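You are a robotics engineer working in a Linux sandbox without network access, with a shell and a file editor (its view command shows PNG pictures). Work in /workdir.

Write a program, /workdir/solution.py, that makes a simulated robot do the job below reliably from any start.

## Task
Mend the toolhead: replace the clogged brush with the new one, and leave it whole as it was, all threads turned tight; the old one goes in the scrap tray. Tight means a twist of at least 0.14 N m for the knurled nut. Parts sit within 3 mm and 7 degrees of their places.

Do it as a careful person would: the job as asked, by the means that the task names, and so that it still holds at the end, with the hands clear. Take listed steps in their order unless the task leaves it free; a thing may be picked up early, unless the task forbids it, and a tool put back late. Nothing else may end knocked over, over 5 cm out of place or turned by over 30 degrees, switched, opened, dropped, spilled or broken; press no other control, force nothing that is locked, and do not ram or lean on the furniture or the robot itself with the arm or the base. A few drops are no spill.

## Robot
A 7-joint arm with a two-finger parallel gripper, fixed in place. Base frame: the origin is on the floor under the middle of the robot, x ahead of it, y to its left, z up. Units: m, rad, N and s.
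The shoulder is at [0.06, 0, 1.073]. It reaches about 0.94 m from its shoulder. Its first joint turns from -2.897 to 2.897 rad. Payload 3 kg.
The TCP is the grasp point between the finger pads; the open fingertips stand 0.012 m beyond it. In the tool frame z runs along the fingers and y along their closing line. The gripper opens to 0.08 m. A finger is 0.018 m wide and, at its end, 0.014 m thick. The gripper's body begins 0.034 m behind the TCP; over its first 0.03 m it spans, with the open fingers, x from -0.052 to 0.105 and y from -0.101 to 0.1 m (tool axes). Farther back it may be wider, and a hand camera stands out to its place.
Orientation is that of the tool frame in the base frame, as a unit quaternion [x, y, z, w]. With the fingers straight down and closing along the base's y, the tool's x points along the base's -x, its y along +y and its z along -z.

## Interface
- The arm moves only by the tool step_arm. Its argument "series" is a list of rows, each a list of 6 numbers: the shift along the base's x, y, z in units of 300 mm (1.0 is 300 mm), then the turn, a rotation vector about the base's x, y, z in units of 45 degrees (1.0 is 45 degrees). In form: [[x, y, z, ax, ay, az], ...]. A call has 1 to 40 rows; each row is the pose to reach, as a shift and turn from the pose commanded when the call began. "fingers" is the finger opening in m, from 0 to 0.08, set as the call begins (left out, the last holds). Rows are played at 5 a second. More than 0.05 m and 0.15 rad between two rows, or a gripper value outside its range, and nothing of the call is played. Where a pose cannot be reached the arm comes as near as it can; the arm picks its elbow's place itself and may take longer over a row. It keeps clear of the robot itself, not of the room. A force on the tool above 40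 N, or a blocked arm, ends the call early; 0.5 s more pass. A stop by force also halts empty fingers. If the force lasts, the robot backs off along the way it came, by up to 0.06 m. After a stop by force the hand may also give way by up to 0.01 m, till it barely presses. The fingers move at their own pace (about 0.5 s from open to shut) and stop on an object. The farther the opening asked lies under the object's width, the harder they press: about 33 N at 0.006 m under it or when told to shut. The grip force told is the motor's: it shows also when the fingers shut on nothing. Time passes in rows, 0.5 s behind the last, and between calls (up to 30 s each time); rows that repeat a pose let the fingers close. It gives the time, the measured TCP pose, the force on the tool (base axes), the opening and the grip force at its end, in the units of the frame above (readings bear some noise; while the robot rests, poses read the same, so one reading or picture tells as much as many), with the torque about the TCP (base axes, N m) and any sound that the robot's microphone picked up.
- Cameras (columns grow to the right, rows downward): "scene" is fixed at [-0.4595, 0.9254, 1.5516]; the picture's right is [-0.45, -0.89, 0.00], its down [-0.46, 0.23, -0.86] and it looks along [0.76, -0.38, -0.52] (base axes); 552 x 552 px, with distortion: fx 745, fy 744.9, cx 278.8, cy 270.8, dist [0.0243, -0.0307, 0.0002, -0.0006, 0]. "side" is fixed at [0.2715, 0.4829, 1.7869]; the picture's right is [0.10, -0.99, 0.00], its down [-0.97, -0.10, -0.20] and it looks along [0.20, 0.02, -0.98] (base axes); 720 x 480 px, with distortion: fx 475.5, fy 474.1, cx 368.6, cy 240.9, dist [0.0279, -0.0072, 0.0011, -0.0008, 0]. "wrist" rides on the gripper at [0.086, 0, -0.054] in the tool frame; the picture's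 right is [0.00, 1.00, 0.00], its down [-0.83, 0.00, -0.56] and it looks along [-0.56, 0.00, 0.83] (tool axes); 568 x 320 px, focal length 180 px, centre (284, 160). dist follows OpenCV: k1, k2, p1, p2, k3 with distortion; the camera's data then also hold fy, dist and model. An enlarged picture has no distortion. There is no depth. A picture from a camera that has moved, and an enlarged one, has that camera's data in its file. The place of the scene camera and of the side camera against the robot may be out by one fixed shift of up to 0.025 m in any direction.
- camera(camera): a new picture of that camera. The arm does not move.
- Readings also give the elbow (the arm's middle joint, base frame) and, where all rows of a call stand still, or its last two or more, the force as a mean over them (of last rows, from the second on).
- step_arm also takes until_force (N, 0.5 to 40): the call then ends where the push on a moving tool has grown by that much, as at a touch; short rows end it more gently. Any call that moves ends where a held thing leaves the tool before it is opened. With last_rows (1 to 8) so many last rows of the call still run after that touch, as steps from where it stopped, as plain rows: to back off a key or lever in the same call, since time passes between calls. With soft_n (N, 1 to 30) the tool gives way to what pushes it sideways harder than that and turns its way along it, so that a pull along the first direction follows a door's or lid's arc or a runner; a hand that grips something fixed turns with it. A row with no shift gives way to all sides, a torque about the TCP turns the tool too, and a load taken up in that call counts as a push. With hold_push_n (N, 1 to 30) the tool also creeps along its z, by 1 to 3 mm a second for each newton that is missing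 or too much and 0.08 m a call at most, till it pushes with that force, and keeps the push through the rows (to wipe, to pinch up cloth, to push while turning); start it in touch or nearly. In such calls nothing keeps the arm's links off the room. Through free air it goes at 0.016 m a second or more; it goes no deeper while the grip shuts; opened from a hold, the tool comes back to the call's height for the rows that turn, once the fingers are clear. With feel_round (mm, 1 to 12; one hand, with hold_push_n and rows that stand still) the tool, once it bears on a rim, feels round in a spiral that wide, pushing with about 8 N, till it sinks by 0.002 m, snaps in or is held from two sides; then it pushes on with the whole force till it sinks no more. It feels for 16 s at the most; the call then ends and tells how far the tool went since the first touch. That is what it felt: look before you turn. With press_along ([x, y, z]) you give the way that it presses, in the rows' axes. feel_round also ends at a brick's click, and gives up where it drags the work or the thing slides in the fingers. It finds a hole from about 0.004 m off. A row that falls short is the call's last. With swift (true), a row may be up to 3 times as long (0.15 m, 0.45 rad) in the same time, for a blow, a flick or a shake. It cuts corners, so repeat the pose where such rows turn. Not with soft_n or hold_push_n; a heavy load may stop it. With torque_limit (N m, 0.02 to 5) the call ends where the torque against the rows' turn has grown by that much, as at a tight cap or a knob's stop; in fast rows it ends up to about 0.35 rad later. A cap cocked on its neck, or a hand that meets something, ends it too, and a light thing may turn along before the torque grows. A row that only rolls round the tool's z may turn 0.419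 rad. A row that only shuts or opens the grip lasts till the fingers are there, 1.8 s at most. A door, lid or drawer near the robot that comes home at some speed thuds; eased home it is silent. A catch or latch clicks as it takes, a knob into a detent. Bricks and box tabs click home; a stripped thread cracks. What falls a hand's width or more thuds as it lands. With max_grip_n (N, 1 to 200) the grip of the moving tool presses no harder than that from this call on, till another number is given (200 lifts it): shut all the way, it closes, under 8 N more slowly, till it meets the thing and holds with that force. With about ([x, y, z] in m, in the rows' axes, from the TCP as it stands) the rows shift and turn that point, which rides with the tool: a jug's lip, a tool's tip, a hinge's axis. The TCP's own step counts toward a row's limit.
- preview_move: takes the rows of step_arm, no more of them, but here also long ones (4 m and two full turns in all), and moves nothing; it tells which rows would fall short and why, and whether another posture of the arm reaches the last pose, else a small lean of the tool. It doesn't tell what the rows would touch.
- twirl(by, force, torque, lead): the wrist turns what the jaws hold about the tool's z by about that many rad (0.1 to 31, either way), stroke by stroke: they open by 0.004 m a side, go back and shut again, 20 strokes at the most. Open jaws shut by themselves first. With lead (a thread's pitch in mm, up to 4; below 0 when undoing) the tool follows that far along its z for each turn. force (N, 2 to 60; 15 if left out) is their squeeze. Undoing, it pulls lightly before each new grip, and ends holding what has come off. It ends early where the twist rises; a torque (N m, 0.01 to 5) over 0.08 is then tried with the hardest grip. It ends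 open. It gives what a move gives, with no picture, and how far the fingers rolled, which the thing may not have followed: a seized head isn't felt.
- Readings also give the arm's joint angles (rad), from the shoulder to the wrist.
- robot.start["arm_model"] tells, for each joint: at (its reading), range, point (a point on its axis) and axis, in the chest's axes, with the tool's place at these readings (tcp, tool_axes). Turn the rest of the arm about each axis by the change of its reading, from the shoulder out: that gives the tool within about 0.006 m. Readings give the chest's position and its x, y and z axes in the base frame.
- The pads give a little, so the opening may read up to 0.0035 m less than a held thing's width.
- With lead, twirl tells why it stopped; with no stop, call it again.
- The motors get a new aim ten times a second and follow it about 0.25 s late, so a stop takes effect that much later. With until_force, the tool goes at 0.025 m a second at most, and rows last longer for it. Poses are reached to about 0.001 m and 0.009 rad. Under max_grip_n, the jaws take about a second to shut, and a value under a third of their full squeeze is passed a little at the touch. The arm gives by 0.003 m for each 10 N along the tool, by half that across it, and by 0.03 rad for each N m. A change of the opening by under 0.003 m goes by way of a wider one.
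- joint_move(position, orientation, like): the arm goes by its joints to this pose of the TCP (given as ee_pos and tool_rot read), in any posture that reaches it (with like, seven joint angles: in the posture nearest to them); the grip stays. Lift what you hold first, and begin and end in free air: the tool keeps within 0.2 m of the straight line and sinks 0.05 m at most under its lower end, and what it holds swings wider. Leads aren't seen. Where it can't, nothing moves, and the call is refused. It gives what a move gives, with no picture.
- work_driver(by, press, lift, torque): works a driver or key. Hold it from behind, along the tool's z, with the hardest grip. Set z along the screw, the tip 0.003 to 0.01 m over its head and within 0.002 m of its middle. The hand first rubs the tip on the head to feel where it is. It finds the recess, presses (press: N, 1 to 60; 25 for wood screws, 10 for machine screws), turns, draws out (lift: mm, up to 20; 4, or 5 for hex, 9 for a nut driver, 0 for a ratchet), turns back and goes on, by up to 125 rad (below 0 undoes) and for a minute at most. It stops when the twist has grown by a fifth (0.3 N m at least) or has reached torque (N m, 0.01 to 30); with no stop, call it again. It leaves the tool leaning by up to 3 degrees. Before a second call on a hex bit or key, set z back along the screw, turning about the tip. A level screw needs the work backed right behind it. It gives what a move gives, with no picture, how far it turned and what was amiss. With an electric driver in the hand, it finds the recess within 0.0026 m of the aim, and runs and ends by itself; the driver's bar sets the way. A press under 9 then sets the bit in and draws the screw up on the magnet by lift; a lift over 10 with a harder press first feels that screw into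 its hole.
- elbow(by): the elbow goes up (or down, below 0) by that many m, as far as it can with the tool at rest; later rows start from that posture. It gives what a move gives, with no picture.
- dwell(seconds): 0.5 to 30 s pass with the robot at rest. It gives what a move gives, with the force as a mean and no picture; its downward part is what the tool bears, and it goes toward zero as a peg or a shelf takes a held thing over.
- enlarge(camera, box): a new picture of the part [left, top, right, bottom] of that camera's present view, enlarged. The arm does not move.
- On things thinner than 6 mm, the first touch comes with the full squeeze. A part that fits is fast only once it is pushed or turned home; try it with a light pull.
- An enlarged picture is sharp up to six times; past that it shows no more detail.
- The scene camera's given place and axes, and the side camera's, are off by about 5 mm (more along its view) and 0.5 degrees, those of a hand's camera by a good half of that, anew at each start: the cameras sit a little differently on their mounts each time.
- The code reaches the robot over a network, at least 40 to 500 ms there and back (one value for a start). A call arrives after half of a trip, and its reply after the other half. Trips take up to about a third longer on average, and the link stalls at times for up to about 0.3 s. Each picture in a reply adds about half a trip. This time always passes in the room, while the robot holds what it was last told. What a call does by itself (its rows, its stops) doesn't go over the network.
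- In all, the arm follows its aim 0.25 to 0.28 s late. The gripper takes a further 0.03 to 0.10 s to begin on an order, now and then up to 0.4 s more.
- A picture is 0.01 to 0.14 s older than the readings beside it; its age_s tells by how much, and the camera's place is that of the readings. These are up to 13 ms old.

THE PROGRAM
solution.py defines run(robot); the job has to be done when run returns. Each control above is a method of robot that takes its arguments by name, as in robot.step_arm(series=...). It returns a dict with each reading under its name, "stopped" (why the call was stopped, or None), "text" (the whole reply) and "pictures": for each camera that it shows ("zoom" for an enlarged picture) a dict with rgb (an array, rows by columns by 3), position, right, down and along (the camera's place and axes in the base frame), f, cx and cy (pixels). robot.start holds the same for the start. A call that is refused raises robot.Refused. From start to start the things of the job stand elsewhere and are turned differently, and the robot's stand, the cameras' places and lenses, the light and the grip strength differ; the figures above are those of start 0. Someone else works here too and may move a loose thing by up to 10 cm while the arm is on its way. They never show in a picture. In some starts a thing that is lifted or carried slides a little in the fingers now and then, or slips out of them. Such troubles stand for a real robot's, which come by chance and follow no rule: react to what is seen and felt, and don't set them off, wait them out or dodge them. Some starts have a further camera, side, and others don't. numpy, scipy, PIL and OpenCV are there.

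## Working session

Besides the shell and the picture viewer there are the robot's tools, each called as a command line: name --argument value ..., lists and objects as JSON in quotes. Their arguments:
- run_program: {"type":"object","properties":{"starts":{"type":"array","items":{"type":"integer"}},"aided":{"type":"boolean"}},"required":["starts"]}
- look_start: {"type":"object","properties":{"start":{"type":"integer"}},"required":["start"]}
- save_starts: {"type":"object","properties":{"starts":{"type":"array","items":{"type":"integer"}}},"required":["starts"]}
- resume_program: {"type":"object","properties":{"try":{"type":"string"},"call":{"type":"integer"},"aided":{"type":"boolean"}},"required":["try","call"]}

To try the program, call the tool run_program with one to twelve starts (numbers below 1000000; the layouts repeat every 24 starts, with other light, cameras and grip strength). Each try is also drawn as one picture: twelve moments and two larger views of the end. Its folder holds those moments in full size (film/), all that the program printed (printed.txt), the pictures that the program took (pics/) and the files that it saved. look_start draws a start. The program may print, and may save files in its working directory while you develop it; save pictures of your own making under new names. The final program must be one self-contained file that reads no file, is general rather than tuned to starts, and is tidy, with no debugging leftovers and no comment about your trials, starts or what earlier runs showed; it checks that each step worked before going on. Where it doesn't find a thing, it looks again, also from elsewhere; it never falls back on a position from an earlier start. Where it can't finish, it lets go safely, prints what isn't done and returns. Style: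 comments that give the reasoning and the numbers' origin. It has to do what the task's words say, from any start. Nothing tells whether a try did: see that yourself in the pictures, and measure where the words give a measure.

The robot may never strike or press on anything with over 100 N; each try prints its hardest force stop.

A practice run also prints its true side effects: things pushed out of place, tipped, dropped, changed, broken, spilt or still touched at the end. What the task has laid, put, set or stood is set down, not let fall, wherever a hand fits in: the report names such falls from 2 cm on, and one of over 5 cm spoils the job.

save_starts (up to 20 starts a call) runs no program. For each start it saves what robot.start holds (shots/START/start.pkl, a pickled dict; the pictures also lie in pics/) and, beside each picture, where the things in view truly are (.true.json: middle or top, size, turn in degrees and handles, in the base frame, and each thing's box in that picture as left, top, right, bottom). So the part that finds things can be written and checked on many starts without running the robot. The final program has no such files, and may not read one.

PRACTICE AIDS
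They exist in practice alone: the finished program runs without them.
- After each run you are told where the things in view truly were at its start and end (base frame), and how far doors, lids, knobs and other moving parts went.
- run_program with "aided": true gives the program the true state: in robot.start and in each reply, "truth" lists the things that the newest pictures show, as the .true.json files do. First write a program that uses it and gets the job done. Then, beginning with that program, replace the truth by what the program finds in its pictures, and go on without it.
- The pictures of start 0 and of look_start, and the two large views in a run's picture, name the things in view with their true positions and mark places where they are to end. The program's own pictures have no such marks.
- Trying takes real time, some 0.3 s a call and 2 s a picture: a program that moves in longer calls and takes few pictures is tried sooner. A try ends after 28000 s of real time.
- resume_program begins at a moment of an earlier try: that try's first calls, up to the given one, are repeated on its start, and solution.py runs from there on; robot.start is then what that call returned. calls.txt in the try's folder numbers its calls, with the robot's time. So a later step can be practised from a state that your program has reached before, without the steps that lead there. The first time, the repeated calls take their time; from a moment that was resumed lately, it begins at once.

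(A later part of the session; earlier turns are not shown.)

```bash
cd /workdir && cat src/shapes.py
```

```text
# ---------------------------------------------------------------------------------------------
# The things of the job. Sizes in mm, as measured on the parts; z = 0 is each one's foot.
# ---------------------------------------------------------------------------------------------

# The dock's plate and pocket, and the toolhead's black cube where it leaves the pocket.
DOCK = [box(55, 36.1, 0, 3, lines="t"), box(32, 32.1, 3, 25, lines="t"), box(22.5, 22.5, 25, 54, lines="b"),
        rod(19, 54, 62, lines=""), rod(11.7, 62, 78, lines="")]
# The cap is clear, so its inner rims show too.
CAP = [rod(22, 0, 106.8, solid=False), cone(22, 19.7, 106.8, 108.8, solid=False, lines="t"),
       circle(20, 104.8), circle(19.6, 0)]
NUT = [rod(16.2, 0, 43.2, bore=6.5), circle(5.9, 43), circle(6.7, 44), circle(12.5, 0)]
# The rubber buffer and the brass sleeve are alike but for their colour.
RING = [rod(10.5, 0, 11.7, bore=5.2), circle(5.2, 0.2), circle(5.2, 11.5)]
# The brushes have the same handle and collar; on the old one dried paint thickens the ferrule and the bristles.
HANDLE = [cone(1.6, 3.5, 0, 48, lines="bs"), rod(9.4, 48, 58), rod(4.1, 58, 73, lines="s"),
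          cone(4.1, 3.5, 73, 87, lines="st")]
NEW_BRUSH = HANDLE + [rod(3.45, 87, 99, lines="st"), cone(3.4, 2.8, 99, 108.5, lines="st"),
                      cone(2.8, 3.3, 108.5, 112.5, lines="s"), cone(3.3, 2.6, 112.5, 118, lines="s"),
                      cone(2.6, 0.8, 118, 123, lines="s")]
OLD_BRUSH = HANDLE + [rod(3.7, 87, 109, lines="s"), cone(3.7, 4.2, 109, 113, lines="s"),
                      cone(4.2, 3.3, 113, 119, lines="s"), cone(3.3, 1.2, 119, 123, lines="s")]
BRUSH_LENGTH = 124 * MM
BLOCK = [box(65, 25, 0, 52)]
# The tray is 30 high, but its rim is rounded.
TRAY = [box(90, 55, 0, 28.3, solid=False, lines="t")]

# In the order in which lost things are searched for: what may carry or hide another comes first.
SHAPES = {"dock": DOCK, "block": BLOCK, "tray": TRAY, "cap": CAP, "nut": NUT, "old brush": OLD_BRUSH,
          "new brush": NEW_BRUSH, "sleeve": RING, "buffer": RING}
OBLONG = ("dock", "tray", "block")
RINGS = ["buffer", "sleeve"]      # from the bottom up
BRUSHES = ("old brush", "new brush")

# Height of each part's foot over the table in the whole toolhead.
SEAT = {"old brush": 30 * MM, "new brush": 30 * MM, "buffer": 88 * MM, "sleeve": 100 * MM, "nut": 72 * MM,
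        "cap": 54 * MM}
RING_SEATS = (58 * MM, 70 * MM)   # the feet of the two rings, along a brush
THREAD = 5.5 * MM                 # the nut's travel: 3.5 turns of 1.5 mm
BLOCK_HOLE = 35 * MM              # each of the block's two holes, from its middle
BLOCK_SEAT = 4 * MM               # the foot of a brush that stands in the block
FLOORS = {"tray": 4 * MM, "block": 52 * MM, "dock": 3 * MM}      # where a part may come to lie, over the table

# A fit counts if this share of the outline lies on edges. A thing that is there gives over 0.6, most 0.8.
SURE = 0.52


def top_of(shape):
    return max(piece.z1 for piece in shape)


def middle_of(shape, pose):
    return pose.out(top_of(shape) / 2 * UP)


def is_level(pose):
    """Whether a part lies, or leans far, rather than stands on either end."""
    return abs(pose.axis[2]) < 0.9


def flipped(shape, pose):
    """The pose with foot and top exchanged."""
    return pose * Pose(top_of(shape) * UP, turn("x", np.pi))


def lying(name, direction, prop=0.0):
    """The pose of a part on its side, its middle over the origin and its top toward that direction.

    prop is how far its top (below 0: its foot) is raised by leaning on something, in rad.
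    """
    shape = SHAPES[name]
    # A brush rests on its collar and its tip.
    R = turn("z", direction) @ turn("y", np.pi / 2 - (prop or (-0.11 if name in BRUSHES else 0.0)))
    half = top_of(shape) / 2
    return Pose(max(*(piece.a for piece in shape), half * abs(prop)) * UP - half * R[:, 2], R)


def resting(name, any_way):
    """The poses in which a thing can rest on the floor at the origin: upright only, or any way."""
    if name in OBLONG:
        return [standing(0, 0, 0, yaw) for yaw in np.radians(np.arange(0, 180, 7.5))]
    if name in BRUSHES:      # flat, or with one end on the tray's rim
        return [lying(name, d, prop) for d in np.radians(np.arange(0, 360, 5)) for prop in (0, 0.27, -0.27)]
    poses = [standing(0, 0, 0)] + [standing(0, 0, 12 * MM)] * (name == "sleeve")      # that one on the buffer
    # End for end the round parts look nearly alike; a closer look settles that later.
    return poses + [lying(name, d) for d in np.radians(np.arange(0, 180, 10)) if any_way]


def ramp(value, none, full):
    return np.clip((value - none) / (full - none), 0, 1)


def colour(rgb, name):
    """How much each pixel has this colour (0 to 1). Ratios of channels hardly change with the light.

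    As (green against red, green against blue) the table is about (0.23, 0), metal and the cap (0, 0),
    wood (-0.1, 0.15), the tray (-0.48, 0.05), the buffer (-0.47, 0.17), brass (-0.13, 0.4), the nut (0.4, -0.33),
    a brush's handle (-0.2, 0) and the dried paint (0.36, 0.24).
    """
    if name.startswith("not "):
        return 1 - colour(rgb, name[4:])
    r, g, b = np.moveaxis(rgb + 4, -1, 0)
    green, yellow = (g - r) / (g + r), (g - b) / (g + b)
    # Each test ramps from a value that rules the colour out to one that is sure.
    tests = {"table": [(green, 0.05, 0.11), (yellow, -0.2, -0.14)],
             "metal": [(np.abs(green), 0.09, 0.05), (yellow, 0.09, 0.05)],
             "pale": [(green, 0.2, 0.13), (green, -0.2, -0.1), (np.abs(yellow), 0.1, 0.06)],
             "wood": [(green, -0.35, -0.27), (yellow - green, 0.04, 0.12), (yellow, 0.02, 0.07)],
             "brass": [(green, -0.34, -0.26), (green, 0.2, 0.12), (yellow, 0.16, 0.24)],
             "red": [(green, -0.15, -0.3)],
             "blue": [(yellow, -0.1, -0.2)],
             "maroon": [(green, 0.0, -0.1), (yellow, 0.13, 0.08)],
             "paint": [(green, 0.14, 0.24), (yellow, 0.08, 0.15)]}
    return np.prod([ramp(*test) for test in tests[name]], axis=0)


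def spread_over(xs, ys, zs):
    return np.array([[x, y, z] for x in xs for y in ys for z in zs], float) * MM


# Each thing's colours, and points on and beside it that show them.
LOOKS = {"dock": {"metal": spread_over((-48, -38, 38, 48), (-28, 0, 28), (3,))},
         "tray": {"red": spread_over((-75, -25, 25, 75), (-40, 0, 40), (28,))},
         "block": {"wood": spread_over((-55, -18, 0, 18, 55), (-17, 17), (52,))},
         "nut": {"blue": spread_over((-8, 8), (-8, 8), (8, 22, 36))},
         "cap": {"pale": spread_over((-9, 9), (-9, 9), (15, 55, 95))},
         "buffer": {"red": spread_over((-5, 5), (-5, 5), (6,)), "not red": spread_over((0,), (-22, 22), (-8, 6, 20))},
         "sleeve": {"brass": spread_over((-5, 5), (-5, 5), (6,))},
         "old brush": {"paint": spread_over((0,), (0,), (102, 108, 114)),
                       "not table": spread_over((0,), (0,), (30, 42, 65, 78))},
         "new brush": {"maroon": spread_over((0,), (0,), (30, 42, 53)), "metal": spread_over((0,), (0,), (92, 103)),
                       "not maroon": spread_over((0,), (-11, 11), (15, 35))}}


def search(views, name, poses, spots, grain=4 * MM, others=()):
    """Looks for a thing in any of the poses, moved to any of the spots.

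    Gives the pose of each separate find, the best first.
    """
    shape = SHAPES[name]
    masks = [view.uncovered([]) for view in views]
    paints = {tint: [colour(view.rgb, tint) * mask for view, mask in zip(views, masks)] for tint in LOOKS[name]}
    plain = np.array([~hidden(spots + middle_of(shape, poses[0]), view.camera.p, others) for view in views])

    def shares(images, pose, marks, k):
        """For each picture and each of the spots k, the images' mean over the marks."""
        points = spots[k, None] + pose.out(marks)
        return plain[:, k] * [(view.sample(image, uv) * view.inside(uv)).mean(-1)
                              for view, image in zip(views, images) for uv in [view.project(points)]]

    finds = []
    for pose in poses:
        k, worst = np.arange(len(spots)), np.ones(len(spots))
        for tint, marks in LOOKS[name].items():
            if len(k):
                # What is not wholly in one picture at least counts for less: a corner tells too little.
                seen = shares(masks, pose, marks, k)
                worst = np.minimum(worst, shares(paints[tint], pose, marks, k).sum(0) / np.maximum(seen.sum(0), 1.3))
                k, seen, worst = k[worst > 0.45], seen[:, worst > 0.45], worst[worst > 0.45]
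        # The outline depends on the line of sight, so it is made anew for each 6 cm tile.
        tiles = np.floor(spots[k, :2] / 0.06) @ [1, 1000]
        for tile in (tiles == number for number in np.unique(tiles)):
            near = spots[k[tile]]
            centre = near.mean(0)
            edges = np.array([scan(view, shape, [pose.moved(centre)], near - centre, grain, others)[0] for view in views])
            # A find in several pictures counts for more than a find in one.
            score = worst[tile] * (edges * seen[:, tile]).sum(0) / (seen[:, tile].sum(0) + 0.5)
            finds.append((score.max(), pose.moved(near[score.argmax()])))
    separate = []
    for score, pose in sorted(finds, key=lambda find: -find[0]):
        # A clear find scores about 0.7, a small or half hidden one 0.3.
        middle = middle_of(shape, pose)
        if score > 0.2 and all(np.linalg.norm(middle - middle_of(shape, other)) > 0.03 for other in separate):
            separate.append(pose)
    return separate


def fit_resting(views, shape, pose, within, others=(), loose=False):
    """The exact pose of a thing that rests within that distance of pose. Gives that and the support.

    Its height and lean are taken as known, unless loose; then it takes pictures from two sides.
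    """
    middle = middle_of(shape, pose)

    def placed(x):
        R = cv2.Rodrigues(np.array(x[3:], float))[0]
        return Pose(middle + x[:3] + R @ (pose.p - middle), R @ pose.R)

    grain = max(within / 8, 0.7 * MM)
    shifts = np.vstack([grid(within, grain) + z * UP for z in (np.arange(-6, 6.1, 2) * MM if loose else [0])])
    # A step of turn moves the thing's ends by about 1.5 mm.
    step = max(1.5 * MM / np.linalg.norm(np.vstack(rims(shape, pose)) - middle, axis=1).max(), 0.02)
    turnable = shape[0].kind == "box" or is_level(pose)
    yaws = step * np.arange(-5, 6) if turnable else [0]
    trials = [placed([0, 0, 0, 0, 0, yaw]) for yaw in yaws]
    scores = sum(scan(view, shape, trials, shifts, grain, others) for view in views)
    i, j = np.unravel_index(scores.argmax(), scores.shape)
    rise, lean = (3 * MM, 0.08) if loose else (0.05 * MM, 1e-6)
    x, fit = refine(views, lambda x: (shape, placed(x), None), [*shifts[j], 0, 0, yaws[i]],
                        [3 * MM, 3 * MM, rise, lean, lean, 0.05 if turnable else 1e-6], others)
    return placed(x), fit


def ring_colour(views, name, pose, others):
    """The share of a ring's face and side, as far as they show, that has its colour."""
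    ring = RING[0]
    points = pose.out(np.vstack([ring.rim(z * MM, r * MM) for z, r in ((0, 8), (4, 10.5), (8, 10.5), (11.7, 8))]))
    shares = []
    for view in views:
        shown = points[~hidden(points, view.camera.p, [(RING, pose), view.hand, *others])]
        if len(shown):
            shares.append(view.sample(colour(view.rgb, next(iter(LOOKS[name]))), view.project(shown)[None]).ravel())
    # Seen from straight above, the lower ring does not show at all.
    return np.concatenate(shares).mean() if sum(map(len, shares)) > 15 else 1.0


def fit_held(view, shape, held):
    """How a part lies in the fingers, given how it last lay (tool frame). Gives that and the support.

    The pads fix it across their closing line; it can only slide along them and swing between them.
    """
    def placed(x):
        return Pose(x[:3], cv2.Rodrigues(np.array([x[4], x[3], 0.0]))[0]) * held

    steps = np.arange(-12, 12.1) * MM
    shifts = np.array([[x, 0, z] for x in steps for z in steps])
    swings = np.arange(-0.4, 0.41, 0.025)
    scores = scan(view, shape, [view.tool * placed([0, 0, 0, s, 0]) for s in swings], shifts @ view.tool.R.T, MM)
    # Of two like fits the nearer one is likelier.
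    scores *= 1 - 0.7 * np.abs(swings)[:, None] - 8 * np.linalg.norm(shifts, axis=1)
    i, j = np.unravel_index(scores.argmax(), scores.shape)
    stayed, slid = (refine([view], lambda x: (shape, view.tool * placed(x), None), start,
                           [MM, 0.7 * MM, MM, 0.02, 0.007], reaches=(1.6 * MM, 1.2 * MM, 0.8 * MM, 0.5 * MM))
                    for start in (np.zeros(5), [*shifts[j], swings[i], 0]))
    # From one side a slide with a swing can look like neither, so it has to explain clearly more of the outline.
    x, fit = slid if 1 - slid[1] < 0.72 * (1 - stayed[1]) else stayed
    return placed(x), fit


def calibrate(views, dock):
    """The dock's pose and the wrist camera's mount error, from views of the dock from all round.

    A mount error turns with the hand and the dock does not, so the two can be told apart.
    """
    shape = DOCK + raised([rod(22.5, 0, 109, lines="")], SEAT["cap"] / MM)
    pairs, good = [], []
    for view in views:
        pose, _ = fit_resting([view], shape, dock, 14 * MM)
        x, fit = refine([view], lambda x: (shape, standing(*x), None), [*pose.p, pose.yaw], [5 * MM] * 3 + [0.05])
        if fit > 0.5:
            pairs.append(match(view, shape, standing(*x), MM))
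            good.append(view)
    if len(good) < 4:
        return dock, np.zeros(6), 0.0

    def model(x):
        return shape, standing(*x[:4]), x[4:]

    # The camera sits about 3 mm and 0.3 degrees off its given place.
    start, spread = np.r_[dock.p, dock.yaw, np.zeros(6)], np.r_[[0.02] * 3, 0.1, [4 * MM] * 3, [0.007] * 3]
    x, fit = refine(good, model, solve(good, pairs, model, start, start, spread), spread)
    return standing(*x[:4]), x[4:], fit


class Table:
    """A map of the table from wide pictures: its height, where it is bare, and where something tall stands."""

    CELL = 5 * MM

    def __init__(self, views, shoulder):
        self.views, self.foot = views, shoulder[:2]
        line = np.arange(-1.2, 1.2, self.CELL)
        self.corner = self.foot - 1.2
        self.xy = np.dstack(np.meshgrid(line, line, indexing="ij")) + self.foot
        # Only at the table's true height do the pictures, laid flat, agree on where it shows.
        levels = np.arange(shoulder[2] - 0.5, shoulder[2] - 0.2, 0.01)
        self.z = max(levels, key=self.agreement)
        self.update([])

    def laid_flat(self, z, bodies=(), step=1):
        """For each picture and cell: whether the cell is in plain view, and whether it shows bare table."""
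        xy = self.xy[::step, ::step]
        points = np.dstack([xy, np.full(xy.shape[:2], z)])
        seen, bare = [], []
        for view in self.views:
            uv = view.project(points)
            clear = cv2.erode(view.uncovered(bodies), np.ones((5, 5)))
            seen.append(view.inside(uv) & (view.camera.into(points)[..., 2] > 0.05) & (view.sample(clear, uv) > 0.5))
            bare.append(seen[-1] & (view.sample(colour(view.rgb, "table"), uv) > 0.5))
        return np.array(seen), np.array(bare)

    def agreement(self, z):
        seen, bare = self.laid_flat(z, step=2)
        shared = (seen.sum(0) > 1) & bare.any(0)
        return (bare.sum(0) == seen.sum(0))[shared].sum() / (shared.sum() + 100)

    def update(self, bodies):
        """Redraws the map, given the things that are known."""
        def hull(cells):
            outline_ = cv2.convexHull(np.array(cells, np.int32)[:, ::-1])
            return cv2.fillConvexPoly(np.zeros(self.xy.shape[:2], np.uint8), outline_, 1) > 0

        in_frame, bare = self.laid_flat(self.z)
        seen = self.laid_flat(self.z, bodies)[0]
        # Closing bridges flecks of paint on the table; opening cuts off bluish print on other things.
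        bare = ndimage.binary_opening(ndimage.binary_closing(bare.any(0), iterations=1), iterations=3)
        labels, count = ndimage.label(bare)
        if count == 0:
            raise Trouble("the table is not in view")
        self.bare = labels == np.bincount(labels[bare]).argmax()
        cells = np.argwhere(self.bare)
        self.top = hull(cells)
        # Between the robot and the table is free air. All else that is not explained counts as tall.
        air = hull([*cells, (self.foot - self.corner) / self.CELL]) & ~self.top
        explained = self.bare | ndimage.binary_dilation(air, iterations=4) | (in_frame.any(0) & ~seen.any(0))
        tall = ndimage.binary_opening(~explained, iterations=3)
        distance = ndimage.distance_transform_edt
        self.to_tall = (distance(~tall) - distance(tall)) * self.CELL
        self.to_clutter = distance(self.bare) * self.CELL
        self.to_edge = distance(self.top) * self.CELL

    def at(self, layer, points):
        cells = np.clip(((np.asarray(points)[..., :2] - self.corner) / self.CELL).round(), 0, len(layer) - 1).astype(int)
        return layer[cells[..., 0], cells[..., 1]]

    def spots(self, where):
        return np.c_[self.xy[where], np.full(where.sum(), self.z)]
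```

```bash
cd /workdir && cat src/arm.py
```

```text
# ---------------------------------------------------------------------------------------------
# The arm. A stance is [x, y, z, yaw, tilt]: the TCP, the way the wrist camera looks, and how far
# the hand leans that way (camera on top). The fingers' closing line always stays level.
# ---------------------------------------------------------------------------------------------

class Trouble(Exception):
    """A step did not come out as it should."""


class Slipped(Trouble):
    """A part has left the fingers."""


class Hopeless(Exception):
    """The job cannot be finished."""


FINGERS_DOWN = np.diag([-1.0, 1.0, -1.0])


def stance(point, yaw, tilt):
    return np.r_[point, yaw, tilt]


def tool_at(s):
    return Pose(s[:3], turn("z", s[3]) @ turn("y", s[4]) @ FINGERS_DOWN)


def at_height(s, z):
    return np.r_[s[:2], z, s[3:]]


class Arm:
    # From the arm model: the wrist's centre lies 0.207 m behind the TCP and 0.088 m toward the shoulder,
    # and upper arm and forearm span 0.72 m. The last joint leaves this range of yaw about the arm's bearing.
    WRIST_BACK, WRIST_ASIDE, UPPER_ARM, FOREARM = 0.207, 0.088, 0.327, 0.393
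    YAWS = np.radians(np.arange(-95, 186, 10))

    def __init__(self, robot):
        self.robot = robot
        self.shoulder = np.add(robot.start["chest position"], robot.start["arm_model"]["point"][0])
        self.error = np.zeros(6)      # of the wrist camera's mount
        self.gripped = None           # the width of what is carried
        self.read(robot.start)

    def read(self, reply):
        self.pose = Pose(reply["ee_pos"], Rot.from_quat(reply["tool_rot"]).as_matrix())
        self.opening = reply["grip_width"]
        closing, along = self.pose.R[:, 1], self.pose.R[:, 2]
        # The last joint tells which of the yaws, a full turn apart, the wrist is wound to.
        wound = self.bearing(self.pose.p) - reply["joint angles"][6]
        yaw = wound + wrap(np.arctan2(-closing[0], closing[1]) - wound)
        self.stance = stance(self.pose.p, yaw, np.arctan2(-along @ heading(yaw), -along[2]))

    def call(self, control, **arguments):
        """Uses one of the robot's controls and takes in its readings."""
        try:
            reply = getattr(self.robot, control)(**arguments)
        except self.robot.Refused as refusal:
            raise Trouble(f"the robot refused: {refusal}") from refusal
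        if "joint angles" in reply:
            self.read(reply)
        if self.gripped and ("left the tool" in (reply.get("stopped") or "") or self.empty()):
            raise Slipped("a part slipped from the fingers")
        return reply

    def empty(self):
        """Whether the fingers have shut further than what they carried would let them."""
        return self.opening < self.gripped - 3.5 * MM

    def bearing(self, point):
        return np.arctan2(point[1] - self.shoulder[1], point[0] - self.shoulder[0])

    def wrist(self, s):
        along = tool_at(s).axis
        out = s[:3] - self.WRIST_BACK * along - self.shoulder
        aside = out - along * (out @ along)
        return self.shoulder + out - self.WRIST_ASIDE * aside / np.linalg.norm(aside)

    def hull(self, s):
        """Points on the hand, the wrist and the forearm's end, which rises toward the elbow."""
        wrist = self.wrist(s)
        forearm = wrist - 0.08 * heading(self.bearing(wrist)) + 0.04 * UP
        return np.vstack([tool_at(s).out(HAND), wrist + WRIST, forearm + WRIST])

    def slack(self, s):
        """How much farther the arm could stretch at this stance."""
        return self.UPPER_ARM + self.FOREARM - 5 * MM - np.linalg.norm(self.wrist(s) - self.shoulder)

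    def ease(self, s):
        """The slack, or less where the wrist nears its stop: it bends back by 0.58 rad, and more if it can roll aside."""
        wrist, along = self.wrist(s), tool_at(s).axis
        out, span = heading(self.bearing(wrist)), np.linalg.norm(wrist - self.shoulder)
        cosine = (span ** 2 + self.FOREARM ** 2 - self.UPPER_ARM ** 2) / (2 * span * self.FOREARM)
        # The forearm's axis dips 0.21 rad more than the line from the elbow to the wrist.
        dip = np.arccos(np.clip(cosine, -1, 1)) - np.arcsin((wrist - self.shoulder)[2] / span) + 0.21
        bend = np.arctan2(-along[2], along @ out) - dip
        return min(self.slack(s), self.WRIST_BACK * (bend + 0.58 + 0.4 * abs(along @ np.cross(UP, out))))

    def play(self, rows, **options):
        """Plays rows of (shift, rotation vector) in m and rad. Tells whether it ended at a touch."""
        series = (np.array(rows, float) / ([0.3] * 3 + [np.pi / 4] * 3)).tolist()
        reply = self.call("step_arm", series=series, **options)
        stopped = reply["stopped"] or ""
        if any(key.startswith("out of reach") for key in reply):
            raise Trouble("a pose is out of reach")
        if stopped and ("until_force" not in options or "blocked" in stopped):
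            raise Trouble(stopped)
        return bool(stopped)

    def way_to(self, s):
        """The row that leads from the measured pose to this stance."""
        return np.r_[s[:3] - self.pose.p, Rot.from_matrix(tool_at(s).R @ self.pose.R.T).as_rotvec()]

    def move(self, goal, pace=0.03):
        """Goes straight to a stance, easing in and out, at pace m a row or less."""
        start = self.stance
        # A row's turn is a rotation vector from the call's start, so one call turns 2.4 rad at most.
        legs = int(np.hypot(*(goal - start)[3:]) // 2.4) + 1
        for leg in range(1, legs + 1):
            here, there = self.stance, start + (goal - start) * leg / legs
            need = max(np.linalg.norm((there - here)[:3]) / pace, np.hypot(*(there - here)[3:]) / 0.14)
            n = min(int(1.6 * need) + 1, 40)
            self.play([self.way_to(here + (there - here) * (1 - np.cos(np.pi * k / n)) / 2) for k in range(1, n + 1)])

    def settle(self, goal):
        """Goes to a stance and takes out the last millimetre. The joints stick, so full corrections overshoot."""
        if np.linalg.norm(goal[:3] - self.pose.p) > 4 * MM or np.abs(goal - self.stance)[3:].max() > 0.02:
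            self.move(goal, pace=0.015)
        for _ in range(3):
            way = self.way_to(goal)
            if np.linalg.norm(way[:3]) < 0.7 * MM and np.linalg.norm(way[3:]) < 0.009:
                break
            self.play([0.7 * way])

    def slide(self, goal, force=3.0, stride=8 * MM):
        """Goes up or down the plumb line through goal, in strides that each steer back onto the line.

        Tells whether it met something on the way. A stop counts only if the next stride gets no farther.
        """
        met = None
        while abs(goal[2] - self.pose.p[2]) > 0.7 * MM:
            rest = goal[2] - self.pose.p[2]
            way = 0.5 * self.way_to(goal)
            way[2] = rest / np.ceil(abs(rest) / stride)
            n = int(abs(way[2]) / 0.02) + 1
            if self.play([way * k / n for k in range(1, n + 1)], until_force=force):
                if met is not None and abs(self.pose.p[2] - met) < 1.2 * MM:
                    return True
                met = self.pose.p[2]
            elif abs(rest) <= stride:
                break
        return False

    def fingers(self, opening):
        self.gripped = None
        self.play([np.zeros(6)] * 2, fingers=opening)

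    def load(self):
        """The size of the force on the tool, as a mean over a second and a half."""
        reply = self.call("dwell", seconds=1.5)
        return np.linalg.norm(reply.get("mean force", reply["ft_force"]))

    def view(self, points=None):
        """A picture from the wrist camera: the whole frame, or enlarged to hold these points."""
        if points is None:
            return View(self.call("camera", camera="wrist")["pictures"]["wrist"], self.opening, self.error)
        q = (self.pose * MOUNT).varied(self.error).into(points)
        size = np.array([568, 320])
        uv = np.clip(180 * q[:, :2] / np.maximum(q[:, 2:], 0.01) + size / 2, 0, size)
        # Past six times an enlarged picture shows no more.
        half = size / 2 * np.clip(((np.ptp(uv, axis=0) + 16) / size).max(), 1 / 6, 1)
        middle = np.clip((uv.min(0) + uv.max(0)) / 2, half, size - half)
        frame = [int(round(v)) for v in (*(middle - half), *(middle + half))]
        return View(self.call("enlarge", camera="wrist", box=frame)["pictures"]["zoom"], self.opening, self.error)


# Points on the hand (tool frame, mm), which fills only a cross of its given envelope.
HAND = np.vstack([spread_over((-20, 0, 20), np.linspace(-102, 102, 15), (-34, -65, -95)),      # its body
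                  spread_over((35, 55, 75, 95, 113), (-15, 0, 15), (-42, -75)),                # the camera
                  spread_over((-36, -52), (-18, 0, 18), (-45, -80)),                           # the box opposite
                  spread_over((-9, 9), (-48, -32, -16, 16, 32, 48), (12, -10)),                # the fingers
                  spread_over((-84, -60, -40), (-84, -60, -40), (-115, -150)),                 # the guide handle
                  *[np.c_[0.06 * ROUND[::3], np.full(14, z)] for z in np.arange(-0.1, -0.27, -0.03)]])
# The lower half of the wrist, a ball of 0.08 m.
WRIST = 0.08 * np.array([np.cos(dip) * heading(a) - np.sin(dip) * UP
                         for dip in (0, 0.5, 0.9, 1.3) for a in np.arange(0, 6.2, 0.45)])
```

```bash
cd /workdir && cat src/scene.py
```

```text
# ---------------------------------------------------------------------------------------------
# What stands where, and how the hand gets about among it
# ---------------------------------------------------------------------------------------------

class Scene:
    def __init__(self, robot):
        self.arm = Arm(robot)
        self.table = None
        self.places = {}        # the pose of each thing that is not in the fingers
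        self.lost = []          # the things whose pose is in doubt
        self.load = {}          # the parts in the fingers, each with its height along the first one
        self.held = None        # the first one's pose in the tool frame
        self.goal = None        # the stance that the present step works from
        self.shunned = []       # the stances from which a step has failed

    @property
    def name(self):
        return next(iter(self.load), None)

    @staticmethod
    def shape_of(parts):
        return [piece for name, height in parts.items() for piece in raised(SHAPES[name], height / MM)]

    def bodies(self, without=()):
        return [(SHAPES[name], pose) for name, pose in self.places.items() if name not in (*without, *self.lost)]

    def in_hand(self, tool=None):
        return [(self.shape_of(self.load), (tool or self.arm.pose) * self.held)] if self.load else []

    def seat(self, name):
        return Pose(self.places["dock"].p + SEAT[name] * UP)

    def brush_tip(self):
        """The height of a brush's tip in the toolhead."""
        return self.seat("new brush").p[2] + BRUSH_LENGTH

    def on_head(self, name):
        pose = self.places.get(name)
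        return pose is not None and pose.axis[2] > 0.9 and np.hypot(*(pose.p - self.places["dock"].p)[:2]) < 0.012

    def over(self, name, points):
        """Which points lie over the floor of the tray, the top of the block or the plate of the dock."""
        piece = SHAPES[name][0]
        return (np.abs(self.places[name].into(points)[..., :2]) < [piece.a, piece.b]).all(-1)

    def floor(self, points):
        """The points, set down on whatever lies under them."""
        z = np.full(len(points), self.table.z)
        for name, height in FLOORS.items():
            z[self.over(name, points)] += height
        return np.c_[points[:, :2], z]

    def threaded(self, brush):
        """The rings that are on a brush, from its collar up."""
        if brush not in self.places:
            return []
        middles = {ring: self.places[brush].into(middle_of(RING, self.places[ring]))
                   for ring in RINGS if ring in self.places and ring not in self.lost}
        on = [ring for ring, p in middles.items() if np.hypot(*p[:2]) < 6 * MM and 0.05 < p[2] < BRUSH_LENGTH]
        return sorted(on, key=lambda ring: middles[ring][2])

    def riders(self, name):
        """The part and those that ride on it, each with its height along it once it is upright."""
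        parts = {name: 0.0}
        if name in BRUSHES:
            parts.update(zip(self.threaded(name), RING_SEATS))
        elif name == "buffer" and "sleeve" not in self.lost:
            if np.linalg.norm(self.places["sleeve"].p - self.places[name].out(12 * MM * UP)) < 5 * MM:
                parts["sleeve"] = 12 * MM
        return parts

    def together(self, name):
        """The things that stand on or in one another with this one, itself included."""
        here = self.places[name]
        if is_level(here):
            return [name, *self.threaded(name)]
        return [n for n, pose in self.places.items() if np.hypot(*(pose.p - here.p)[:2]) < BLOCK_HOLE + 4 * MM]

    def relocate(self, name, pose):
        """Notes a thing's new pose. What is in the block or the tray goes with it."""
        old = self.places[name]
        if name in ("block", "tray"):
            pose = standing(*pose.p, old.yaw + wrap(2 * (pose.yaw - old.yaw)) / 2)
            for part, place in self.places.items():
                if part not in OBLONG and self.over(name, middle_of(SHAPES[part], place)):
                    self.places[part] = pose * old.inverse() * place
        self.places[name] = pose
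        if name in self.lost:
            self.lost.remove(name)

    def lose(self, *names):
        self.lost += [name for name in names if name not in self.lost]

    # ----- choosing stances -----

    def swept(self, s):
        """Points on the hand and on its load."""
        return np.vstack([self.arm.hull(s), *(p for body in self.in_hand(tool_at(s)) for p in rims(*body))])

    def board_gaps(self, points):
        """The gap to the tall things (the leaflet, 0.27 m high): if they were upright, and as it leans back."""
        height = points[:, 2] - self.table.z
        gap = self.table.at(self.table.to_tall, points) + 2 * np.maximum(height - 0.27, 0)
        return gap.min(), (gap + 0.4 * height).min()

    def yaws(self, point):
        return self.arm.bearing(point) + self.arm.YAWS

    def best(self, stances, ignore):
        """Of these stances the one with most room and reach, as (cost, stance). Up to a cost of 4 it is easy."""
        arm = self.arm
        tops = np.vstack([points[::3] for body in self.bodies(ignore) for points in rims(*body)])
        best = (np.inf, None)
        for s in stances:
            high = at_height(s, self.table.z + 0.27)
            slack = min(arm.ease(s), arm.ease(high), arm.ease(self.vantage(high)))
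            if slack < 0:
                continue
            points = arm.hull(s)
            upright, leaning = self.board_gaps(points)
            # The things count as columns that reach down to the table.
            apart = points[:, None] - tops[np.hypot(*(tops - s[:3])[:, :2].T) < 0.4]
            apart[..., 2] = np.maximum(apart[..., 2], 0)
            gap = min(np.linalg.norm(apart, axis=2).min(initial=1), leaning)
            # 3 cm of room and of reach are plenty, and 1 cm over the table; then the shortest turn wins.
            lack = np.maximum([0.03 - gap, 0.3 * (0.04 - upright), 0.6 * (0.03 - slack),
                               self.table.z + 0.01 - points[:, 2].min()], 0) / 0.01
            failures = sum((np.abs(s - other) < [0.03, 0.03, 0.03, 0.6, 0.2]).all() for other in self.shunned)
            cost = lack @ lack + 0.05 * abs(s[3] - arm.stance[3]) + 3 * failures
            if cost < best[0]:
                best = (cost, s)
        return best

    @staticmethod
    def first_easy(plans):
        """Of these (cost, stance), the first stance that is easy, or else the easiest."""
        tried = [(np.inf, None)]
        for cost, s in plans:
            if cost < 2:
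                return s
            tried.append((cost, s))
        return min(tried, key=lambda plan: plan[0])[1]

    def parking(self):
        """Bare spots for the held part where the hand (0.12 m round) has room, the best first.

        There is one for each 3 cm of distance from the shoulder, so that some are in reach however the hand leans.
        """
        table, arm = self.table, self.arm
        spots = table.spots((table.to_clutter > 0.04) & (table.to_edge > 0.05))
        radius = np.linalg.norm((spots - arm.shoulder)[:, :2], axis=1)

        def nearer_than(room, point):
            return np.maximum(room - np.linalg.norm((spots - point)[:, :2], axis=1), 0)

        tall = self.name == "cap"
        cost = np.linalg.norm(spots - self.places["dock"].p, axis=1)
        for other, pose in self.places.items():
            cost += 8 * nearer_than(0.19 if other in ("tray", "cap") else 0.21 if tall else 0.14, pose.p)
            if tall and other in OBLONG:
                # A hand that leans toward the robot has its wrist low, 0.2 m that way.
                cost += 4 * nearer_than(0.14, pose.p - 0.2 * heading(arm.bearing(pose.p)))
        # Round parts roll if they topple, so they are kept away from the table's edge and from the end of reach.
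        for room in (table.at(table.to_edge, spots), 0.92 - radius):
            cost += 40 * np.maximum(0.22 - room, 0) ** 2
        cost += 8 * np.maximum(0.15 - table.at(table.to_tall, spots), 0)
        ranked = [k for k in cost.argsort() if 0.42 < radius[k] < 0.81]
        firsts = np.unique(radius[ranked] // 0.03, return_index=True)[1]
        return spots[ranked][np.sort(firsts)]

    def aloft(self, s):
        """The stance, raised till the hand and its load pass 2 cm over a whole toolhead."""
        return at_height(s, s[2] + self.seat("cap").p[2] + top_of(CAP) + 0.02 - self.swept(s)[:, 2].min())

    @staticmethod
    def vantage(s):
        """A leaning hand has its fingers in the camera's way, so it looks from a little behind."""
        return np.r_[s[:3] + 0.085 * np.sin(max(s[4], 0)) * heading(s[3]), s[3:]]

    def lookout(self, point, side):
        """A stance from which the camera sees the point at a slant, looking that many rad off the arm's bearing."""
        bearing = self.arm.bearing(point)
        s = self.aloft(stance(point - 0.07 * heading(bearing + side), bearing + side, 0))
        # Nearer than 0.38 m to the shoulder the arm folds onto itself.
        s[:3] += max(0.38 - np.linalg.norm((s[:3] - self.arm.shoulder)[:2]), 0) * heading(bearing)
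        for _ in range(40):
            if self.arm.slack(s) > 0.01 and self.board_gaps(self.swept(s))[1] > 0.03:
                break
            s[:3] -= 0.01 * heading(bearing)
        return s

    def travel(self, goal):
        """Rises, goes over everything and ends aloft over goal; nearer to the robot where need be."""
        arm = self.arm
        z = max(self.aloft(arm.stance + k * (goal - arm.stance))[2] for k in (0, 0.5, 1))
        start, end = at_height(arm.stance, max(z, arm.pose.p[2])), at_height(goal, z)
        least = min(arm.ease(start), arm.ease(end), 0.01) - MM

        def drawn_in(s, radius):
            out = (s[:3] - arm.shoulder)[:2]
            return np.r_[arm.shoulder[:2] + out * min(1, radius / np.linalg.norm(out)), s[2:]]

        def margin(route):
            steps = [a + k * (b - a) for a, b in zip(route, route[1:]) for k in np.linspace(0, 1, 13)]
            return min(min(arm.ease(s) - least, self.board_gaps(self.swept(s))[1] - 0.025, 0) for s in steps)

        # The outermost route that is free wins, since that keeps the load over the table.
        routes = [[start, drawn_in(start, r), drawn_in(end, r), end] for r in (1.0, *np.arange(0.78, 0.53, -0.04))]
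        for s in max(routes, key=margin):
            if np.abs(s - arm.stance).max() > 4 * MM:
                arm.move(s)
        if z - self.aloft(goal)[2] > 0.02:
            arm.move(self.aloft(goal))

    def approach(self, planner):
        """Goes to look at the stance that planner gives, and plans anew while things turn out to have moved."""
        for _ in range(5):
            self.goal = planner()
            if self.goal is None:
                raise Trouble("the place is out of reach")
            self.travel(self.vantage(self.goal))
            if not self.glance(self.arm.view()):
                return self.goal
        raise Trouble("the things keep moving")

    # ----- finding and measuring things -----

    def survey(self, camera):
        """Maps the table from above and finds the dock, the tray and the block."""
        arm = self.arm
        # The fixed camera points at the work, which gives the first bearing to look in.
        eye, along = np.array(camera["position"]), np.array(camera["along"])
        ahead = arm.bearing(eye + along * (arm.shoulder[2] - 0.3 - eye[2]) / along[2])
        height = arm.shoulder[2] + 0.05
        arm.move(at_height(arm.stance, max(height, arm.pose.p[2])))
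        views = []
        for bearings in ((-0.36, 0, 0.36), (0.7, 0.18, -0.18, -0.7), (-1.1, -1.5, 1.1, 1.5)):
            for bearing in ahead + np.array(bearings):
                point = [*(arm.shoulder + 0.55 * heading(bearing))[:2], height]
                arm.move(stance(point, (ahead + bearing) / 2, 0.3), pace=0.04)
                views.append(arm.view())
            table = self.table = Table(views, arm.shoulder)
            # The things show as islands in the bare table.
            islands = table.top & (table.to_clutter < 0.012) & ndimage.binary_dilation(table.bare, iterations=16)
            self.places = {}
            for name in OBLONG:
                for pose in search(views, name, resting(name, False), table.spots(islands), table.CELL)[:1]:
                    self.places[name] = fit_resting(views, SHAPES[name], pose, 8 * MM)[0]
            if len(self.places) == len(OBLONG):
                return
        raise Trouble("not found on the table: " + ", ".join(n for n in OBLONG if n not in self.places))

    def measure_toolhead(self):
        """Looks at the dock from all round, which gives its place, the table's height and the camera's error."""
        arm, table, dock = self.arm, self.table, self.places["dock"]
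        bearing = arm.bearing(dock.p)
        views = []
        # Yaw, tilt and height over the table. Two heights and a strong lean pin down the camera's depth.
        for yaw, tilt, height in ((0.0, 0.0, 0.33), (-0.9, 0.0, 0.22), (0.7, 0.0, 0.22), (2.2, 0.0, 0.22),
                                  (2.6, 0.8, 0.25), (3.1, 0.3, 0.38)):
            s = self.vantage(stance(dock.p + height * UP, bearing + yaw, tilt))
            while arm.slack(s) < 0.005:
                s[:3] -= 0.01 * heading(bearing)
            arm.move(s, pace=0.04)
            views.append(arm.view(np.vstack(rims(DOCK, dock)) * 1.25 - 0.25 * dock.p))
        table.views.append(arm.view())
        dock, error, fit = calibrate(views, dock)
        if fit < 0.6:
            raise Trouble("the dock could not be measured")
        self.places["dock"], table.z, arm.error = dock, dock.p[2], error
        for view in table.views:
            view.camera = view.given.varied(error)
        for name in ("tray", "block"):
            rough = standing(*self.places[name].p[:2], table.z, self.places[name].yaw)
            self.places[name] = fit_resting(table.views, SHAPES[name], rough, 20 * MM)[0]
        for name in ("cap", "nut", *RINGS, "old brush"):
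            self.places[name] = self.seat(name)
        self.places["new brush"] = max(self.holes(), key=lambda hole: sum(
            scan(view, NEW_BRUSH[1:], [hole], grid(3 * MM, MM), MM).max() for view in table.views))
        table.update(self.bodies())

    def holes(self):
        """The poses of a brush that stands in either hole of the block."""
        return [Pose(self.places["block"].out([side * BLOCK_HOLE, 0, BLOCK_SEAT])) for side in (1, -1)]

    def glance(self, view):
        """Checks the loose things that stand in view, since someone may have moved them. Tells whether one has."""
        moved = False
        for name in ("block", "tray", "cap", "nut"):
            old = self.places.get(name)
            if old is None or old.axis[2] < 0.9 or old.p[2] > self.table.z + 3 * MM:
                continue
            shape, others = SHAPES[name], self.in_hand() + self.bodies([name])
            before = support([view], shape, old, others)
            if before > 0.85:
                continue
            spots = old.p + grid(0.13, 4 * MM)
            for pose in search([view], name, resting(name, False), spots[self.table.at(self.table.to_edge, spots) > 0])[:1]:
                pose, fit = fit_resting([view], shape, pose, 6 * MM, others)
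                # A shift of up to 4 pixels may be the camera's own error.
                shifted = np.linalg.norm(pose.p - old.p) * view.scale(pose.p) > 4
                if fit > max(before + 0.15, SURE) and (shifted or before < 0.3):
                    self.relocate(name, pose)
                    moved |= shifted
        return moved

    def close_view(self, shape, pose, margin):
        points = np.vstack(rims(shape, pose))
        return self.arm.view(np.vstack([points + d for d in margin * np.vstack([np.eye(3), -np.eye(3)])]))

    def accept(self, parts, views, pose, fit):
        """Notes the pose of a stack if it fits the pictures; rings must also show their colour."""
        poses = {name: pose * Pose(height * UP) for name, height in parts.items()}
        others = self.in_hand() + self.bodies(parts) + [(self.shape_of(parts), pose)]
        # Brass is shiny, and as little as a third of it may show its own colour.
        good = fit > SURE and all(ring_colour(views, name, poses[name], others) > 0.22 for name in RINGS if name in parts)
        for name in poses if good else ():
            self.relocate(name, poses[name])
        return good

    def measure(self, name, within=6 * MM):
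        """Measures a thing with its riders in an enlarged picture, from where the hand is. Tells whether it is there."""
        pose = self.places[name]
        parts = {name: 0.0} if is_level(pose) else self.riders(name)
        shape, others = self.shape_of(parts), self.in_hand() + self.bodies(parts)
        views = [self.close_view(shape, pose, 1.5 * within)]
        return self.accept(parts, views, *fit_resting(views, shape, pose, within, others))

    def require(self, name, within=6 * MM):
        """Measures a thing that has to be there. One that turns out to be farther off is measured once more."""
        if not (self.measure(name, within) or self.measure(name, 3 * within) and self.measure(name, within)):
            self.lose(*self.riders(name))
            raise Trouble(f"the {name} is not where it should be")

    def two_views(self, name, guess):
        """Enlarged pictures of a place from two sides, which give a thing's height and lean as well."""
        views = []
        for side in (1.0, -1.0):
            self.travel(self.lookout(middle_of(SHAPES[name], guess), side))
            views.append(self.close_view(SHAPES[name], guess, 15 * MM))
        return views

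    def identify(self, name, guess, views):
        """Fits a loose part either way up, and a brush with or without the rings. Tells whether it is there."""
        options = [({name: 0.0}, guess)]
        if name in ("cap", "nut") and np.hypot(*(guess.p - self.places["dock"].p)[:2]) > 0.012:
            options.append(({name: 0.0}, flipped(SHAPES[name], guess)))
        elif name in BRUSHES and set(RINGS) <= set(self.lost):
            options.append(({name: 0.0, **dict(zip(RINGS, RING_SEATS))}, guess))
        fits = [(parts, *fit_resting(views, self.shape_of(parts), pose, 8 * MM, self.in_hand() + self.bodies(parts),
                                     loose=name not in OBLONG)) for parts, pose in options]
        # The clear cap looks nearly the same upside down, but is far likelier to stand as it was carried.
        fits.sort(key=lambda fit: -fit[2] - (0.1 if name == "cap" else 0.05) * fit[1].axis[2])
        return any(self.accept(parts, views, pose, fit) for parts, pose, fit in fits)

    def posts(self, name):
        """The poses of a part that sits on or in another thing, wholly or partly."""
        def along(start, length):
            return [start * Pose(height * UP) for height in np.arange(0, length, 2 * MM)]

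        if name in RINGS:
            return [pose for brush in BRUSHES if brush in self.places and brush not in self.lost
                    for pose in along(self.places[brush] * Pose(RING_SEATS[0] * UP), 0.056)]
        starts = [] if name in OBLONG else [self.seat(name)]
        if name in BRUSHES:
            # The other brush looks alike, so its place is left out.
            taken = [pose.p for other, pose in self.places.items() if other in BRUSHES and other != name]
            starts = [start for start in starts + self.holes() if all(np.linalg.norm(start.p - p) > 0.02 for p in taken)]
        return [pose for start in starts for pose in along(start, 0.012)]

    def on_posts(self, name, views):
        """The post that the part most likely is on by these pictures, if any."""
        posts = self.posts(name)
        scores = [np.mean([scan(view, SHAPES[name], [pose], grid(MM, MM), 2 * MM, self.bodies()).max() for view in views])
                  for pose in posts]
        found = [posts[np.argmax(scores)]] if max(scores, default=0) > 0.25 else []
        if name == "buffer" and "sleeve" not in self.lost:      # the sleeve hides it, if it is still on top
            found.append(self.places["sleeve"] * Pose(-12 * MM * UP))
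        return found

    def on_floor(self, name, views, around, radius, grain):
        """Where the thing may stand or lie by these pictures, within that radius of a point; the likeliest first."""
        table = self.table
        spots = around + grid(radius, grain)
        spots = spots[(table.at(table.to_edge, spots) > 0) & (table.at(table.to_tall, spots) > 0)]
        spots = np.c_[spots[:, :2], np.full(len(spots), table.z)] if name in OBLONG else self.floor(spots)
        return search(views, name, resting(name, True), spots, grain, self.bodies())

    def find(self, name):
        """Looks for a lost thing: from all sides round its last place, then to the left and to the right."""
        last, tried = self.places[name].p, []
        for aside in (0, 0.25, -0.25):
            point, views = last + aside * heading(self.arm.bearing(last) + np.pi / 2), []
            # A part that falls from the hand's height rolls up to 0.4 m.
            for sides, radius in (((1.0, -0.6), 0.2), ((2.2, 3.1), 0.42)):
                for side in sides:
                    self.travel(self.lookout(point, side))
                    views.append(self.arm.view())
                    self.glance(views[-1])
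                    if name not in self.lost:
                        return
                if any(self.identify(name, guess, self.two_views(name, guess)) for guess in self.on_posts(name, views)):
                    return
                guesses = [guess for guess in self.on_floor(name, views, point, radius, 5 * MM)
                           if all(np.linalg.norm(guess.p - other.p) > 0.01 for other in tried)]
                for guess in guesses[:3]:
                    # The close pictures tell better how it lies, and whether its colours are right.
                    close = self.two_views(name, guess)
                    for pose in self.on_floor(name, close, middle_of(SHAPES[name], guess), 12 * MM, 2 * MM)[:1]:
                        if self.identify(name, pose, close):
                            return
                    tried.append(guess)
        raise Hopeless(f"the {name} is nowhere to be seen")

    def measure_held(self):
        """Sees how the load lies in the fingers now, since it may have slid."""
        (shape, pose), = self.in_hand()
        view = self.close_view(shape, pose, 8 * MM)
        fits = [fit_held(view, shape, self.held)]
        # A long part can also slide toward its foot farther than one fit looks.
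        if fits[0][1] < SURE:
            fits += [fit_held(view, shape, self.held * Pose(-slide * UP)) for slide in (0.018, 0.036)]
        held, fit = max(fits, key=lambda found: found[1])
        # Little else can lie between the fingers, so less support will do.
        if fit > 0.75 * SURE:
            self.held = held
```

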